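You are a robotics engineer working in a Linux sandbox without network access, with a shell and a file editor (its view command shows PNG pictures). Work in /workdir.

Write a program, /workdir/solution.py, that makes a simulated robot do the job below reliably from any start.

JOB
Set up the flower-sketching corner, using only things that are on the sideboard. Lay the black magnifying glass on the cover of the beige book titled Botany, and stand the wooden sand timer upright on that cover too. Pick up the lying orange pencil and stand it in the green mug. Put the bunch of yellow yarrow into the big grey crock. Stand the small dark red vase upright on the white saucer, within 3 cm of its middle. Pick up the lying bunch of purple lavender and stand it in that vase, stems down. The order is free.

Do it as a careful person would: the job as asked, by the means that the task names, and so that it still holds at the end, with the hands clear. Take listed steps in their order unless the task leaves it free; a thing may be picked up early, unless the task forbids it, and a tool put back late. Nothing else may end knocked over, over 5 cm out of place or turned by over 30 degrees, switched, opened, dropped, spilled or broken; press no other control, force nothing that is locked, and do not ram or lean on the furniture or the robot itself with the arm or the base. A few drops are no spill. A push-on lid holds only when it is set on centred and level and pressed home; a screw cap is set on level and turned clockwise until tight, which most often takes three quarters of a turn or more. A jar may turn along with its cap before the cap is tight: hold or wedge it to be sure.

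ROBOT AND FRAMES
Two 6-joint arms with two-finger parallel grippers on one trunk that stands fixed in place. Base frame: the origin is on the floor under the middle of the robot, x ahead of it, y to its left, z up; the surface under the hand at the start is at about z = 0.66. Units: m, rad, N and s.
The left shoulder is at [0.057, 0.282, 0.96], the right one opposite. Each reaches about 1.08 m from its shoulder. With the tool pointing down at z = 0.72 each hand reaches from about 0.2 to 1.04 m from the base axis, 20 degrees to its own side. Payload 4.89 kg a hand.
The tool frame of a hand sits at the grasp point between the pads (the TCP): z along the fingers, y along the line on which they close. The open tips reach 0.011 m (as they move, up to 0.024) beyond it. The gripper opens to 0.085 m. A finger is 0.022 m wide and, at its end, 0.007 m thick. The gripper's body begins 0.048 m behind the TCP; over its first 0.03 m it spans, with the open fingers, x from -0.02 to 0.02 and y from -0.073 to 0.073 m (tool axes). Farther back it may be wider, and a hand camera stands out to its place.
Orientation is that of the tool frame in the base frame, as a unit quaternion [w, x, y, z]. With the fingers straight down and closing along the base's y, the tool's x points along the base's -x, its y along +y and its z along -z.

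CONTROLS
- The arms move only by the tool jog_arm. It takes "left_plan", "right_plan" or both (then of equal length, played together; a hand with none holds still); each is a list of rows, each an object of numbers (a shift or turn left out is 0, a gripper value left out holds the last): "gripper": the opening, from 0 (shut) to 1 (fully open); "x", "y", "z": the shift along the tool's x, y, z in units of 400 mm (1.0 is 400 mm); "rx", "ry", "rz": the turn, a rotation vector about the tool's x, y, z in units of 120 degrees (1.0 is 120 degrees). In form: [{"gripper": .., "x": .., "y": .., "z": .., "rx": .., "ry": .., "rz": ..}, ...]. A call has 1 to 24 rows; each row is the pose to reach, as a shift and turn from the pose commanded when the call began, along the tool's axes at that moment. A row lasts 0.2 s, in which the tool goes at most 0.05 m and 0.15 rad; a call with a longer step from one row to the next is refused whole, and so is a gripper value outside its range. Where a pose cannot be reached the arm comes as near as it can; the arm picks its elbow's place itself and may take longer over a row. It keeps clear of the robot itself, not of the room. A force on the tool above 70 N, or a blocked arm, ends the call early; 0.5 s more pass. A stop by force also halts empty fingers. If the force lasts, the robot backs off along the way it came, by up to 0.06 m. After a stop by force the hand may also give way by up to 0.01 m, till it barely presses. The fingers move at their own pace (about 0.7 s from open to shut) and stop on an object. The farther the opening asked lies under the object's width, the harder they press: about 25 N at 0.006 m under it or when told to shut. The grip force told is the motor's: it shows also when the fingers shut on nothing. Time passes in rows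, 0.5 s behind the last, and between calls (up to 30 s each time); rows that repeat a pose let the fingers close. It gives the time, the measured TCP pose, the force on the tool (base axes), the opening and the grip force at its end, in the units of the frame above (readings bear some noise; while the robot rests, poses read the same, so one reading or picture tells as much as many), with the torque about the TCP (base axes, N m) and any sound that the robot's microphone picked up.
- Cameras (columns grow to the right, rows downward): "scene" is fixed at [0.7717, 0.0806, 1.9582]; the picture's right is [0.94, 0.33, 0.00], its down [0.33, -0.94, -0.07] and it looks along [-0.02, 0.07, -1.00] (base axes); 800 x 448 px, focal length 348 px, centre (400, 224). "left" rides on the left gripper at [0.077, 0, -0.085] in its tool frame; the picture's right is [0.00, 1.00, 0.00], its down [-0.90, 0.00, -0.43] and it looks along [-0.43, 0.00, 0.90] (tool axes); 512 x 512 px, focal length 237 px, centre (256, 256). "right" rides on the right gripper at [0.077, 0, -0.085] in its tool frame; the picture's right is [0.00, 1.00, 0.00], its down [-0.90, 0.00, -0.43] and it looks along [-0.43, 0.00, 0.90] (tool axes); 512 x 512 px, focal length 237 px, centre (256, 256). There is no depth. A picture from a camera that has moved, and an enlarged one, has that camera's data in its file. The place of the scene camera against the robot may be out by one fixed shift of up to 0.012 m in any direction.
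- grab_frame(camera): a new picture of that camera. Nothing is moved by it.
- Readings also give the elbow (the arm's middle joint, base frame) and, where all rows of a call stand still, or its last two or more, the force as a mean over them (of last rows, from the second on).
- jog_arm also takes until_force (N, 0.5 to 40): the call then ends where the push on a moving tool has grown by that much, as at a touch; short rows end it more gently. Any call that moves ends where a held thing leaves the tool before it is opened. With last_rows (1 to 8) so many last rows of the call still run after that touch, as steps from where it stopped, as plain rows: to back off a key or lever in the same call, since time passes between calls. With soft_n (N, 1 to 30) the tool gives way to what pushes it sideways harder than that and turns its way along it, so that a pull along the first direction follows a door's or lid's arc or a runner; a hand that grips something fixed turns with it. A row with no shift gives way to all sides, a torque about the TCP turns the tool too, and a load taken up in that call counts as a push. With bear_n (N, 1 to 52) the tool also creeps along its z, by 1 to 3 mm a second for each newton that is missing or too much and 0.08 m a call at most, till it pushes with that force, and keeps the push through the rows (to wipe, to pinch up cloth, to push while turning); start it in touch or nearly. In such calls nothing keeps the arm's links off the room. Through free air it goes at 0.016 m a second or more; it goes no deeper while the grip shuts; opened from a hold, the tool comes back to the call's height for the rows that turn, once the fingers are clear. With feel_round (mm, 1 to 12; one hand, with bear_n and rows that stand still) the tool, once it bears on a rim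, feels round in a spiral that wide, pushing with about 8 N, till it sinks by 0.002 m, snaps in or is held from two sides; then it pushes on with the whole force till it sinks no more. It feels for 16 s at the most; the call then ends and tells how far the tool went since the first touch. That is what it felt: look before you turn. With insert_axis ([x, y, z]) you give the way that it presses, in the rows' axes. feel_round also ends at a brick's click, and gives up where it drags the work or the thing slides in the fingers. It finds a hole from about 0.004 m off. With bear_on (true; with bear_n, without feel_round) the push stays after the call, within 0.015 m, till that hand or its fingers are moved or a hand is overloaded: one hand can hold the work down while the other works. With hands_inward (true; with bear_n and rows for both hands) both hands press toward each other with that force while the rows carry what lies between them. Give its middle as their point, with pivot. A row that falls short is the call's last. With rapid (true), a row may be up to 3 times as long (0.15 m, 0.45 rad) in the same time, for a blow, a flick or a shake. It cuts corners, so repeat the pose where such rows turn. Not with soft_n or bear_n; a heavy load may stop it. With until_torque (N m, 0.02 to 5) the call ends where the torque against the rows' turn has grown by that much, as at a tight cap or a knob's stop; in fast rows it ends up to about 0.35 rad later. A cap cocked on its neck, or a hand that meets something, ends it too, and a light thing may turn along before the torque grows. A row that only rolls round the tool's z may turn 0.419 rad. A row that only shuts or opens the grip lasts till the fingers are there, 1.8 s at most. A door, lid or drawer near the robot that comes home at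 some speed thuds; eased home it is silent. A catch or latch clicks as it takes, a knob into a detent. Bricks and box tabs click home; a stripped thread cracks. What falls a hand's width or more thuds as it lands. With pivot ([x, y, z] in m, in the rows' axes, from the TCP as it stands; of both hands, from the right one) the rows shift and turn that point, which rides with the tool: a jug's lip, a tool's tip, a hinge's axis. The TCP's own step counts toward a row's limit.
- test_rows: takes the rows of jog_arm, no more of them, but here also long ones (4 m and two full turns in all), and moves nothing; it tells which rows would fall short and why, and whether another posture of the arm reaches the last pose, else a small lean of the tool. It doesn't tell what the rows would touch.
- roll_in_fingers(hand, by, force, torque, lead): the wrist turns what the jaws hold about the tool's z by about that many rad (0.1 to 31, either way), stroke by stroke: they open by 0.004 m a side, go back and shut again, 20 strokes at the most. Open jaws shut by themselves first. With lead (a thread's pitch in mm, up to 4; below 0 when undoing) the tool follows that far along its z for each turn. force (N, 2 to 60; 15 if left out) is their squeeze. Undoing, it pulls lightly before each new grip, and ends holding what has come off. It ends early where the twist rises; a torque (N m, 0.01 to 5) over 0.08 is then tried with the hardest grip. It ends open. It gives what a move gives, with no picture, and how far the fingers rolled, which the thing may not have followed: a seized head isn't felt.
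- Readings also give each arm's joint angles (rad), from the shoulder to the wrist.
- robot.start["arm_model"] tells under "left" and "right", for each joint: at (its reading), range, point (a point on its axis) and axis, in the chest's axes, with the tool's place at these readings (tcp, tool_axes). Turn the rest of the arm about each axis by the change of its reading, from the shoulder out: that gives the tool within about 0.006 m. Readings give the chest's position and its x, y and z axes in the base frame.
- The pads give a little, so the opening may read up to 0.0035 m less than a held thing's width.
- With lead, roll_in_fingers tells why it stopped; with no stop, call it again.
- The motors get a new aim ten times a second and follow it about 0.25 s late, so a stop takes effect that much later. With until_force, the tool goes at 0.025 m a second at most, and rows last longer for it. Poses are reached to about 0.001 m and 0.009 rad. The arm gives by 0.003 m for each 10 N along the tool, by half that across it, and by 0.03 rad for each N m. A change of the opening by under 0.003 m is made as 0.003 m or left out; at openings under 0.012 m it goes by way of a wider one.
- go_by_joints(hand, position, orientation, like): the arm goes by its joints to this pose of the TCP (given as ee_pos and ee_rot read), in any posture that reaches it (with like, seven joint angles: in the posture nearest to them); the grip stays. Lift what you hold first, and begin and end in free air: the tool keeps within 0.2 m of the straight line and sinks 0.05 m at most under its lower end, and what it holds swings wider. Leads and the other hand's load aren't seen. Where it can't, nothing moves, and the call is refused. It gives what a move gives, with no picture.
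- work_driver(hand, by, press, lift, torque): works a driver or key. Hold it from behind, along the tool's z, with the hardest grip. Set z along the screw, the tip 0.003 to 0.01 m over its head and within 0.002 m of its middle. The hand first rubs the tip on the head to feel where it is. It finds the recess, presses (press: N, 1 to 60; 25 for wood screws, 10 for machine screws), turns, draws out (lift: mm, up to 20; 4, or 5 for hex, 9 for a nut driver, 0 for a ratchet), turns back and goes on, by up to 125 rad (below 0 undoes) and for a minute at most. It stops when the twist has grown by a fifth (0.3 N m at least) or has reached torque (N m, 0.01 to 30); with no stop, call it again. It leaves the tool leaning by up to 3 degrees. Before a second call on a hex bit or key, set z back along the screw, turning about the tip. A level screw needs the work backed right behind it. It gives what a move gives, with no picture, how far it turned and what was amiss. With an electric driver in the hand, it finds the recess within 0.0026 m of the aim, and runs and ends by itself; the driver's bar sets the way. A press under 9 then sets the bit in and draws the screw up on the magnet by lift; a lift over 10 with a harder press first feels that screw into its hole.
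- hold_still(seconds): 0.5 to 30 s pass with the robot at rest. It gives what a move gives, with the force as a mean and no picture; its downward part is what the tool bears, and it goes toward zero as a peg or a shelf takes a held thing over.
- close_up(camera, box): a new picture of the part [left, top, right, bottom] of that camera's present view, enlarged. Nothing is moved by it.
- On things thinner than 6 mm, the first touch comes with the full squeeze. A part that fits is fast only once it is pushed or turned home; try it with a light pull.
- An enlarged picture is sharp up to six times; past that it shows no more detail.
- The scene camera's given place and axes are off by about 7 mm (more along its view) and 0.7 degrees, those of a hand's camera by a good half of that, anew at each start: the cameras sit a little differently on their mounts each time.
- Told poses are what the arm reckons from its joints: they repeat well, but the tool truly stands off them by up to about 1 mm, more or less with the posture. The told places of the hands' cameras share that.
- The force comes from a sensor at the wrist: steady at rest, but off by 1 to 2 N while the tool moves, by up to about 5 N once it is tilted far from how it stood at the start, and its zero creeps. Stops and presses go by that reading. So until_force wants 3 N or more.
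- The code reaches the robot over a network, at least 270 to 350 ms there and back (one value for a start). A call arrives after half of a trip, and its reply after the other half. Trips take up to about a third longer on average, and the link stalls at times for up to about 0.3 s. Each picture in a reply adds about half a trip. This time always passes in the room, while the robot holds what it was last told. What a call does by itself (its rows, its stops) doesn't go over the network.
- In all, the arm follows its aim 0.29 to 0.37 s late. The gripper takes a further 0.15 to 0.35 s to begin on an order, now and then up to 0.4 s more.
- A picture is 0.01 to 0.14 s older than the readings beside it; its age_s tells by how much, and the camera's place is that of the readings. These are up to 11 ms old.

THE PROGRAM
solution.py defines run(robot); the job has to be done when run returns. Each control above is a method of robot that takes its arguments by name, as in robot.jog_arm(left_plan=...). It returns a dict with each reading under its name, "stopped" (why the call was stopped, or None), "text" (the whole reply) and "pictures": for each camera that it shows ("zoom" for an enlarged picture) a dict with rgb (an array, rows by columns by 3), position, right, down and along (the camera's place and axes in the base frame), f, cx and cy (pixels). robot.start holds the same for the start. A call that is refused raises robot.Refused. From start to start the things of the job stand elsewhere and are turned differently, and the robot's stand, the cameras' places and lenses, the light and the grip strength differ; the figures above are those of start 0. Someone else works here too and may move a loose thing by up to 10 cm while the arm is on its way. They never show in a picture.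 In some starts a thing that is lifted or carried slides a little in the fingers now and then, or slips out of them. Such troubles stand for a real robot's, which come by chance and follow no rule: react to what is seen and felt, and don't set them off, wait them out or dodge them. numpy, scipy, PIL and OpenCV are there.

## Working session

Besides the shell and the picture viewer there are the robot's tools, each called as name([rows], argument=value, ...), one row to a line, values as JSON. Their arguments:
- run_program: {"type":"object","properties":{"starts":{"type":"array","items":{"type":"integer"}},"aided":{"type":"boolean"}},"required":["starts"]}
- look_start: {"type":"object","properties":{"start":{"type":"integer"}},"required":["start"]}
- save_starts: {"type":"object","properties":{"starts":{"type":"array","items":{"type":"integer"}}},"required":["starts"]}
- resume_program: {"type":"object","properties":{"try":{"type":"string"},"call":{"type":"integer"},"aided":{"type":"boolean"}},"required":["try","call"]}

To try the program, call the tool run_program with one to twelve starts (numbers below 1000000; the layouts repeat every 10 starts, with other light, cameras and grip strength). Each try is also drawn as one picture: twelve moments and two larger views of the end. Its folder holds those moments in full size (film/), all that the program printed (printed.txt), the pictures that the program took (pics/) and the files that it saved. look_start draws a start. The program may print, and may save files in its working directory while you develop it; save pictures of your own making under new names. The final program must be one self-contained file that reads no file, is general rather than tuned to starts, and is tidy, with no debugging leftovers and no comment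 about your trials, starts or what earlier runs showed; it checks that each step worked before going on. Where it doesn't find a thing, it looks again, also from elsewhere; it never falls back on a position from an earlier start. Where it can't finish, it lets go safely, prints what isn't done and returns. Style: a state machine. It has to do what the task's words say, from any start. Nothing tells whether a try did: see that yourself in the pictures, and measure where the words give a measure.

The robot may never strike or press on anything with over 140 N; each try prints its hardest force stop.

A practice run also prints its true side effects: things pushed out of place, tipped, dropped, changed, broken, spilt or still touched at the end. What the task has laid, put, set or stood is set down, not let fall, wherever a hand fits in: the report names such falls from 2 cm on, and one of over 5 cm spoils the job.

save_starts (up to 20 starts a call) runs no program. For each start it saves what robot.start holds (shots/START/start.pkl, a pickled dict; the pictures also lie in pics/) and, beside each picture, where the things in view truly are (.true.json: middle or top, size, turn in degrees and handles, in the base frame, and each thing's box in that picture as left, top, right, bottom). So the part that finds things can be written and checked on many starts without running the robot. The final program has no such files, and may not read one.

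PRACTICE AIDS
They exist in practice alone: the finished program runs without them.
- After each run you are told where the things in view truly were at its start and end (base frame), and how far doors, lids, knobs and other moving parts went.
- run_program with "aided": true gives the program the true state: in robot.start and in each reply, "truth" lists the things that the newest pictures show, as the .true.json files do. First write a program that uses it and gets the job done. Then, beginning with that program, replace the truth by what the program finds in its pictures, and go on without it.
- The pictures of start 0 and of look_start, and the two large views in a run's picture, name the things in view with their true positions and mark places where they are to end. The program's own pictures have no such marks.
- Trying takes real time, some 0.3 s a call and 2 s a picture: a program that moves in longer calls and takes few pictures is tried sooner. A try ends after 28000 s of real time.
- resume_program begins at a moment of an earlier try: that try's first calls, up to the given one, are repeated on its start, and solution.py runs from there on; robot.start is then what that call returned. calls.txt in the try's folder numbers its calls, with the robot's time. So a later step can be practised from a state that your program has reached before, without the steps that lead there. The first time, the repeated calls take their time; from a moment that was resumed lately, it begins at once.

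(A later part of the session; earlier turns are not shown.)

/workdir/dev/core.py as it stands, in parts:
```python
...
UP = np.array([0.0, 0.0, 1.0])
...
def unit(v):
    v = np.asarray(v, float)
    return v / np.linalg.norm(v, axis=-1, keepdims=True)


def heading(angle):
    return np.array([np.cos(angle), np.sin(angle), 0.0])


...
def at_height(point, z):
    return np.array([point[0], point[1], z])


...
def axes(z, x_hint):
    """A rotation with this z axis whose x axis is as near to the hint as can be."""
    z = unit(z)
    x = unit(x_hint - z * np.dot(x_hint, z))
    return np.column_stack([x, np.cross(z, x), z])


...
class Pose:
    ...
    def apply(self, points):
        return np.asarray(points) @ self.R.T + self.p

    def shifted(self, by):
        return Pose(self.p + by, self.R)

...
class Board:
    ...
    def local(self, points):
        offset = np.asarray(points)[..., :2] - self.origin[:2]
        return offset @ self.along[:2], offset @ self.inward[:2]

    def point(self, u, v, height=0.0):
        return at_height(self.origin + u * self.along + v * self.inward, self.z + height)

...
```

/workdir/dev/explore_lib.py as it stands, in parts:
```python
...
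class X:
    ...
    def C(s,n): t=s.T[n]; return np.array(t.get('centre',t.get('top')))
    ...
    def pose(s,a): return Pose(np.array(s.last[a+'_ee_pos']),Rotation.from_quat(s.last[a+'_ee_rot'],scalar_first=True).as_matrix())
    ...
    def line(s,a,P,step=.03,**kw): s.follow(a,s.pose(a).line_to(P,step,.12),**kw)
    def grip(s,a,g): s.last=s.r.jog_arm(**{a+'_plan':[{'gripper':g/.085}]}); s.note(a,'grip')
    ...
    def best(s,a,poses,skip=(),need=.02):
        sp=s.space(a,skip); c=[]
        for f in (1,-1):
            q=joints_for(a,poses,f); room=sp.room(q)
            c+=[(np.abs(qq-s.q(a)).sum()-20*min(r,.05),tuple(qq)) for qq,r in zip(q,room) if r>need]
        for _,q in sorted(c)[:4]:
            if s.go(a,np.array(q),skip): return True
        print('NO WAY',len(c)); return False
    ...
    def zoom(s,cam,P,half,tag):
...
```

View /workdir/dev/o.png

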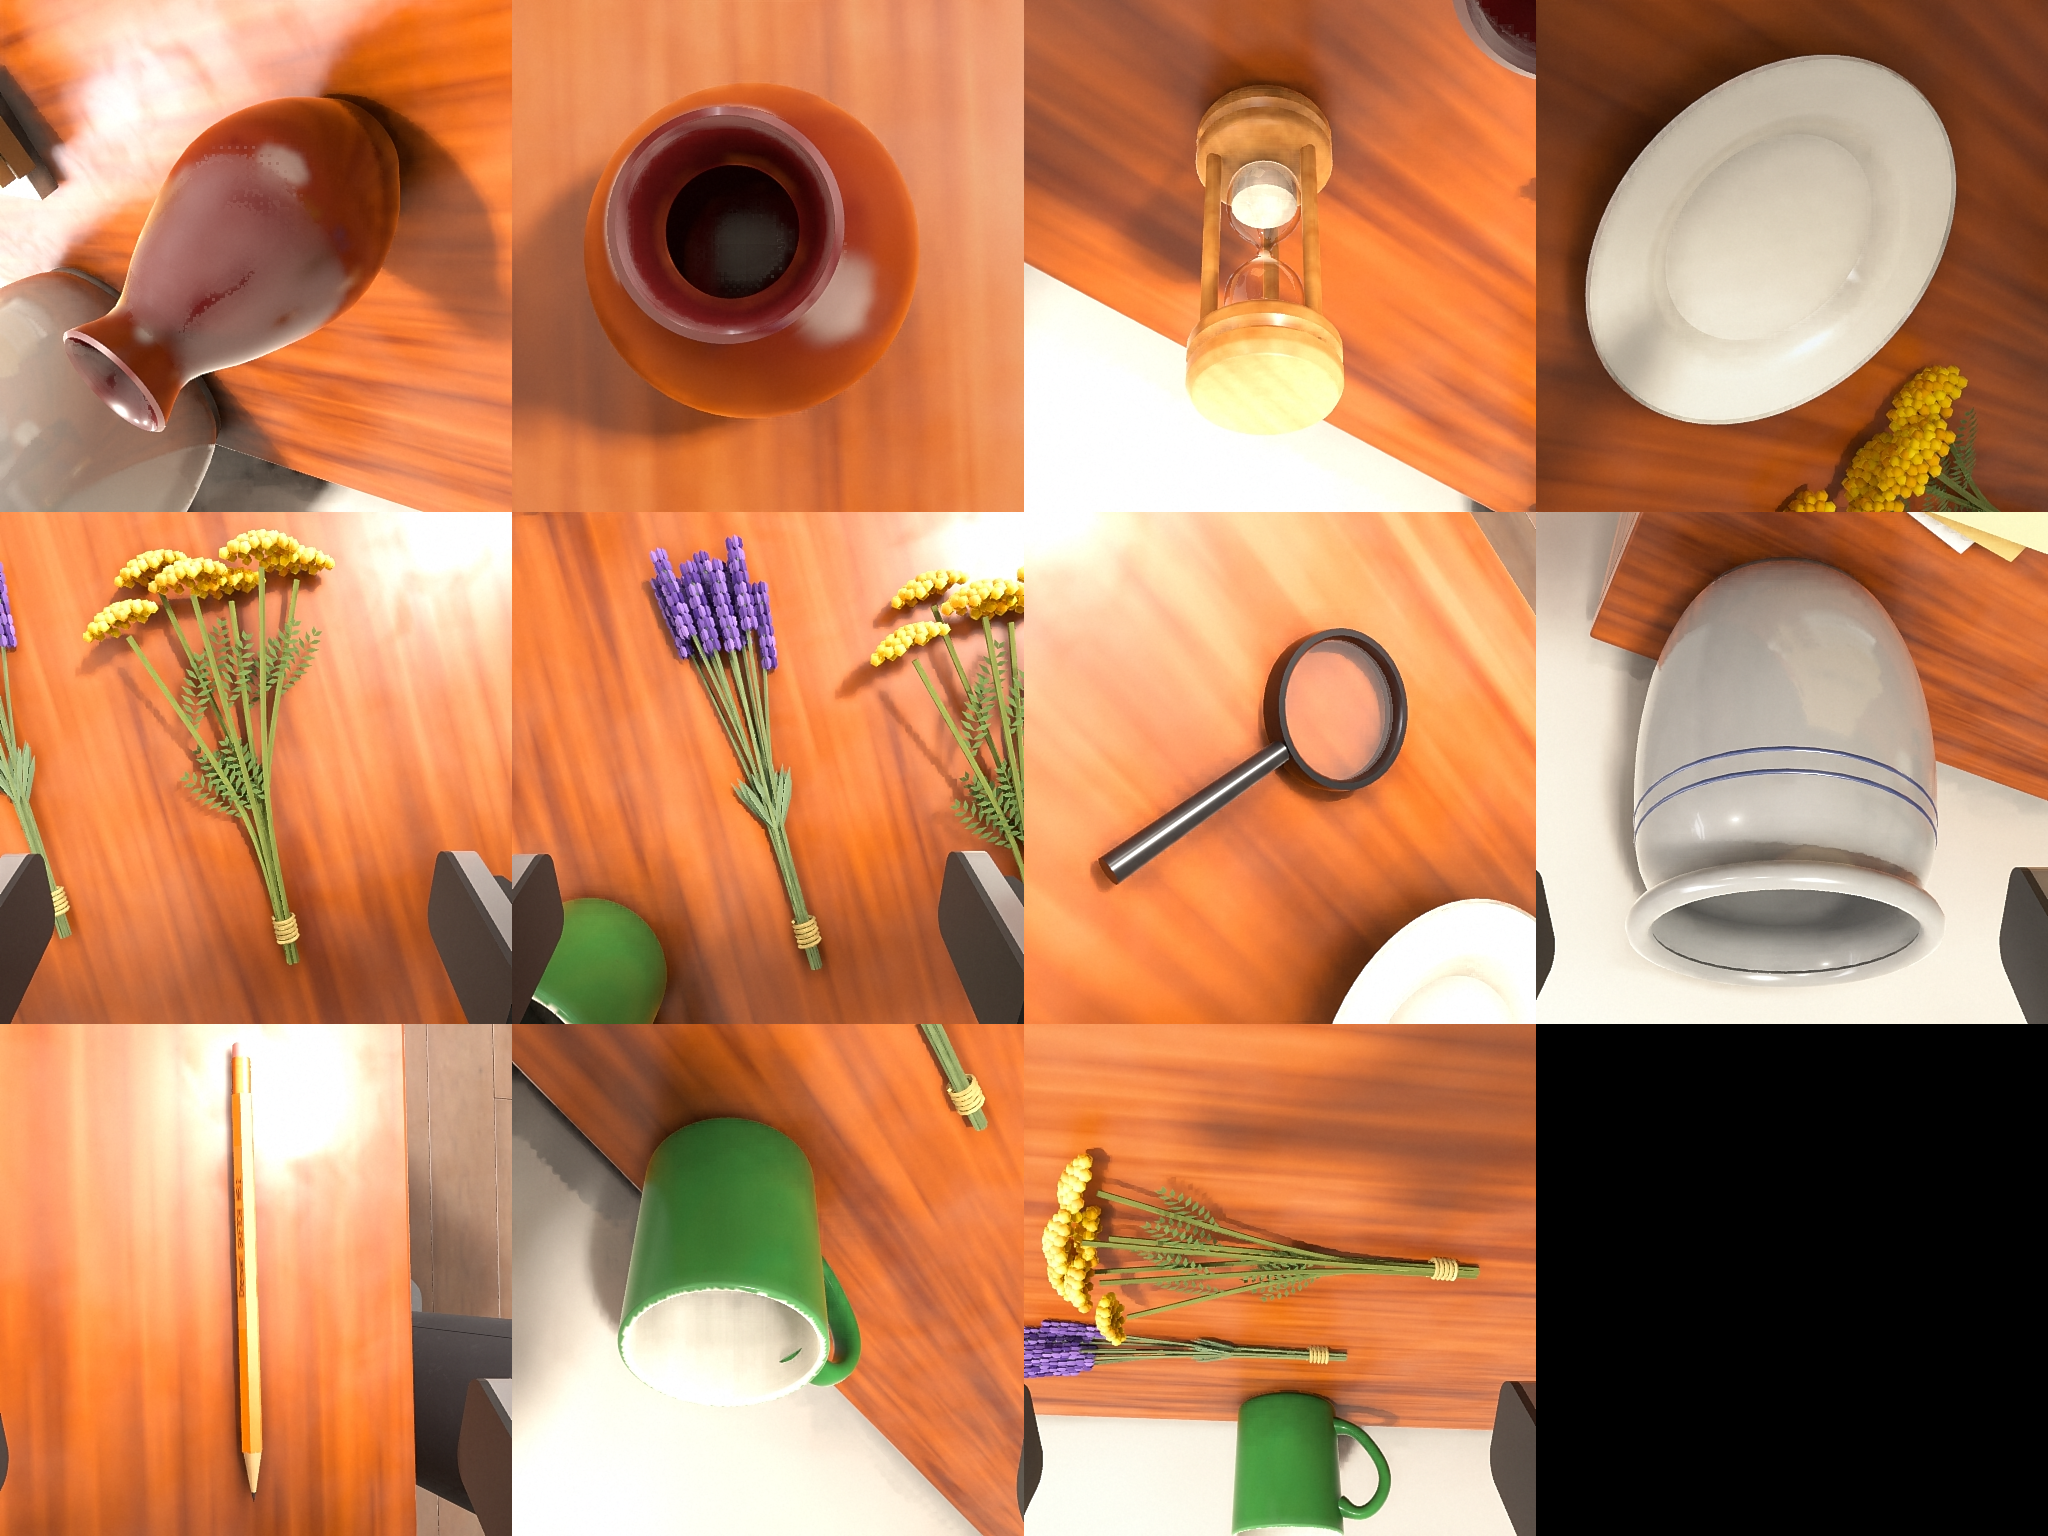

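```bash
cd /workdir; cat dev/core.py dev/explore_lib.py > solution.py; cat >> solution.py <<'E'
def run(robot):
    h=X(robot); b=h.board
    def st(n): t=h.T[n]; return t['centre'],t['yaw'],t['tilt'],t['foot_top_z']
    h.line('left',h.pose('left').shifted([-.25,.1,.1]))
    h.grip('right',0)
    P=Pose(b.point(-.28,-.43,.06),axes(-UP,np.array([-1,0,0.])))
    h.best('right',[P]); h.line('right',P.shifted(-.05*UP),step=.005,until_force=4); print(h.last['text'][:100]); h.line('right',P)
    P=Pose(b.point(-.2,-.06,.22),axes(unit(b.inward-.6*UP),-UP))
    h.best('right',[P]); h.line('right',P.shifted(.09*b.inward),step=.005,until_force=4); print('wall',b.local(h.pose('right').apply([[.011,0,.024],[-.011,0,.024]]))); h.line('right',P)
    for n,L,ss in (('lavender bunch',.207,(.05,.08,.1,.115,.13,.145,.16,.185)),('yarrow bunch',.21,(.05,.08,.1,.12,.14,.16,.175))):
        for k,s in enumerate(ss):
            a=heading(np.radians(h.T[n]['yaw'])); w=.06 if n[0]=='l' else .085
            P=Pose(at_height(h.C(n)+(s-L/2)*a,.686),axes(-UP,-a))
            if k==0: h.grip('right',w); h.best('right',[P.shifted(.06*UP)])
            else: h.line('right',P.shifted(.03*UP))
            h.line('right',P,step=.01)
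            h.grip('right',0); print('##',n,s,h.last['right_opening'],h.last['right_grasp_force'],st(n))
            if k in(4,):
                h.zoom('right',P.p,.07,n)
            h.grip('right',w); h.line('right',P.shifted(.03*UP))
        h.line('right',P.shifted(.08*UP))
E
```

```text
(no output)
```

run_program(starts=[2], aided=true)

```text
start 2: the program ran to its end; ended at 167 s after 91 calls; force stops 0; side effects: cut yarrow broken; cut lavender broken; picture: runs/003_start2/film.png
truly, at the start (base frame, m): magnifying glass middle [0.609, -0.114, 0.664], turned 29.0 degrees; botany book middle [0.809, -0.272, 0.696], turned -36.0 degrees; sand timer middle [0.742, 0.152, 0.7], turned -59.0 degrees; pencil middle [0.312, 0.127, 0.664], turned 45.0 degrees; mug top [0.604, 0.356, 0.667], turned 152.0 degrees; yarrow bunch middle [0.471, 0.176, 0.678], turned -49.0 degrees; stoneware crock middle [0.989, -0.078, 0.779], turned 47.0 degrees; glazed vase middle [0.7, 0.021, 0.715], turned 92.0 degrees; saucer middle [0.545, -0.01, 0.669], turned -45.0 degrees; lavender bunch middle [0.582, 0.224, 0.671], turned -45.0 degrees; red vase top [0.7, 0.021, 0.665], turned 92.0 degrees
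truly, at the end (base frame, m): magnifying glass middle [0.609, -0.114, 0.664], turned 29.0 degrees; botany book middle [0.809, -0.272, 0.696], turned -36.0 degrees; sand timer middle [0.742, 0.152, 0.7], turned -59.0 degrees; pencil middle [0.312, 0.127, 0.664], turned 45.0 degrees; mug top [0.604, 0.356, 0.667], turned 152.0 degrees; yarrow bunch middle [0.458, 0.154, 0.678], turned -41.0 degrees; stoneware crock middle [0.989, -0.078, 0.779], turned 47.0 degrees; glazed vase middle [0.7, 0.021, 0.715], turned 92.0 degrees; saucer middle [0.509, -0.066, 0.669], turned -44.0 degrees; lavender bunch middle [0.581, 0.223, 0.671], turned -47.0 degrees; red vase top [0.7, 0.021, 0.665], turned 92.0 degrees; mug middle [0.588, 0.365, 0.707], turned 152.0 degrees; mint bunch middle [0.3, 0.376, 0.67], turned 127.0 degrees
truly, parts that move: right sideboard door turns from 0 (shut) to 100 (open) degrees: 0 at the start, 0 to 0 on the way, 0 at the end; middle sideboard door turns from 0 (shut) to 100 (open) degrees: 0 at the start, 0 to 0 on the way, 0 at the end
([0.461, 0.16, 0.678], -44.0, 1, [0.656, 0.699])
grip right p [0.4701 0.1535 0.6861] err None stop None t 136.3 F [0.2, -0.5, -0.2] open 0.0848 0.0 []
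jog right p [0.4711 0.1532 0.7159] err [ 0.0007 -0.0004 -0.0001] stop None t 137.6 F [0.1, 0.1, -0.5] open 0.0848 0.0 []
jog right p [0.4865 0.1363 0.716 ] err [ 0.0003  0.0006 -0.    ] stop None t 139.0 F [0.3, -0.6, 0.5] open 0.0848 0.1 []
jog right p [0.4855 0.1358 0.6861] err [-0.0007  0.0001  0.0001] stop None t 140.9 F [0.5, 0.1, 0.0] open 0.0848 0.1 []
grip right p [0.4861 0.1359 0.6867] err None stop None t 143.4 F [0.7, -0.6, 2.9] open 0.0535 27.3 []
## yarrow bunch 0.14 0.0535 27.3 ([0.463, 0.163, 0.678], -45.0, 1, [0.656, 0.699])
yarrow bunch [103, 175, 405, 477] (512, 512, 3) 401.3 259.4 137.3 ['stopped', 'text', '1.70 times; it has an f, cx and cy of its own', 'truth', 'pictures'] 1.9
grip right p [0.4861 0.1359 0.6856] err None stop None t 146.4 F [0.0, -0.2, -0.1] open 0.0848 0.1 []
jog right p [0.4851 0.1348 0.7163] err [-0.0011 -0.0009  0.0003] stop None t 147.8 F [0.0, 0.1, 0.1] open 0.0848 0.1 []
jog right p [0.502  0.1243 0.7164] err [0.0001 0.0002 0.0004] stop None t 149.0 F [1.0, -0.4, 0.6] open 0.0848 0.1 []
jog right p [0.5025 0.124  0.6861] err [ 0.0006 -0.0001  0.0001] stop None t 150.8 F [-0.2, -0.9, -0.3] open 0.0848 0.0 []
grip right p [0.5028 0.1244 0.6873] err None stop None t 153.1 F [0.1, -0.1, 2.5] open 0.0607 26.9 []
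## yarrow bunch 0.16 0.0607 26.9 ([0.464, 0.164, 0.678], -45.0, 1, [0.656, 0.7])
grip right p [0.5025 0.1242 0.6861] err None stop None t 154.7 F [0.4, -0.2, 0.4] open 0.0848 0.0 []
jog right p [0.5018 0.1235 0.7155] err [-0.0001 -0.0006 -0.0005] stop None t 155.9 F [0.1, -0.6, -0.6] open 0.0848 0.1 []
jog right p [0.5139 0.1151 0.7158] err [ 0.0004  0.0006 -0.0002] stop None t 157.2 F [0.2, -0.3, -0.4] open 0.0848 0.0 []
jog right p [0.5131 0.1147 0.6863] err [-0.0004  0.0002  0.0003] stop None t 159.0 F [0.3, 0.4, -0.1] open 0.0853 0.0 []
grip right p [0.5131 0.1144 0.6895] err None stop None t 161.5 F [-0.4, -1.5, 6.7] open 0.0665 26.6 []
## yarrow bunch 0.175 0.0665 26.6 ([0.458, 0.154, 0.678], -42.0, 1, [0.656, 0.7])
grip right p [0.5131 0.1144 0.6896] err None stop None t 163.8 F [0.0, -0.6, -0.3] open 0.0848 0.0 []
jog right p [0.5133 0.1147 0.7126] err [-0.0002  0.0002 -0.0034] stop None t 165.0 F [0.2, 0.0, -0.4] open 0.0848 0.2 []
jog right p [0.5136 0.1139 0.7659] err [ 0.0001 -0.0006 -0.0001] stop None t 166.4 F [0.5, -0.6, -0.1] open 0.0848 0.2 []
```

```bash
cd /workdir; d=$(ls -d runs/* | tail -1); grep -E '##|wall|force|touch|NO WAY' $d/printed.txt | cut -c1-260
```

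```text
jog right p [ 0.4961 -0.0848  0.689 ] err [0.0003 0.0003 0.019 ] stop stopped in row 9 (right hand): the force on the tool changed by as much as was asked; the commanded pose now lies on the row's line, as far along as the tool got t 11.2 F [-0.4, -0.3, 0.9] o
jog right p [0.7454 0.2784 0.8797] err [-0.0191 -0.0183 -0.0003] stop stopped in row 15 (right hand): the force on the tool changed by as much as was asked; the commanded pose now lies on the row's line, as far along as the tool got t 19.9 F [-1.2, -2.4, -3.0]
wall (array([-0.1995, -0.1995]), array([0.0184, 0.0297]))
NO WAY 0
## lavender bunch 0.05 0.0055 27.9 ([0.583, 0.224, 0.673], -45.0, 12, [0.654, 0.692])
## lavender bunch 0.08 0.0165 29.7 ([0.58, 0.222, 0.671], -45.0, 2, [0.654, 0.688])
## lavender bunch 0.1 0.0185 29.8 ([0.579, 0.22, 0.671], -44.0, 4, [0.653, 0.689])
## lavender bunch 0.115 0.0145 29.1 ([0.579, 0.22, 0.671], -44.0, 2, [0.654, 0.688])
## lavender bunch 0.13 0.0173 30.0 ([0.579, 0.22, 0.671], -44.0, 2, [0.654, 0.688])
## lavender bunch 0.145 0.022 29.5 ([0.579, 0.22, 0.671], -44.0, 6, [0.652, 0.69])
## lavender bunch 0.16 0.0265 29.7 ([0.579, 0.221, 0.672], -44.0, 5, [0.652, 0.691])
## lavender bunch 0.185 0.0275 30.0 ([0.581, 0.223, 0.673], -47.0, 3, [0.654, 0.692])
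## yarrow bunch 0.05 0.0105 29.6 ([0.47, 0.176, 0.678], -48.0, 1, [0.656, 0.699])
## yarrow bunch 0.08 0.0173 29.7 ([0.466, 0.169, 0.678], -59.0, 1, [0.656, 0.699])
## yarrow bunch 0.1 0.0367 27.0 ([0.462, 0.166, 0.678], -56.0, 1, [0.656, 0.699])
## yarrow bunch 0.12 0.038 27.6 ([0.461, 0.16, 0.678], -44.0, 1, [0.656, 0.699])
## yarrow bunch 0.14 0.0535 27.3 ([0.463, 0.163, 0.678], -45.0, 1, [0.656, 0.699])
## yarrow bunch 0.16 0.0607 26.9 ([0.464, 0.164, 0.678], -45.0, 1, [0.656, 0.7])
## yarrow bunch 0.175 0.0665 26.6 ([0.458, 0.154, 0.678], -42.0, 1, [0.656, 0.7])
```

```bash
cd /workdir; cat > dev/job.sh <<'E'
#!/bin/bash
# usage: job.sh body.py  -> builds an exploring solution.py
cat src/00_head.py src/10_kin.py src/20_plan.py > dev/core.py
cat dev/core.py dev/explore_lib.py $1 > solution.py
E
chmod +x dev/job.sh; cat > dev/b1.py <<'E'
def which(robot):
    for s in range(20):
        if pickle.load(open(f'/workdir/shots/{s}/start.pkl','rb'))['left_ee_pos']==robot.start['left_ee_pos']: return s
def run(robot):
    h=X(robot); b=h.board; k=which(robot)
    sl,sy={2:(.05,.05),12:(.115,.1),4:(.13,.12),14:(.145,.14),6:(.16,.16),16:(.185,.175)}[k]
    h.line('left',h.pose('left').shifted([-.2,.05,.1]))
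    for n,L,s in (('lavender bunch',.207,sl),('yarrow bunch',.21,sy)):
        a=heading(np.radians(h.T[n]['yaw'])); w=.06 if n[0]=='l' else .085
        P=Pose(at_height(h.C(n)+(s-L/2)*a,.687),axes(-UP,-a))
        h.grip('right',w); h.best('right',[P.shifted(.06*UP)],need=.01)
        h.line('right',P,step=.01)
        h.grip('right',0); print('##',n,s,h.last['right_opening'],h.last['right_grasp_force'],h.T[n],[x for x in h.last if 'ound' in x or 'hear' in x], h.last['text'][-200:].split('\n')[-1])
        h.line('right',P.shifted(.05*UP));print('##',h.T[n]); h.line('right',P)
        h.grip('right',w); h.line('right',P.shifted(.08*UP))
    print('-'*300)
E
dev/job.sh dev/b1.py
```

```text
(no output)
```

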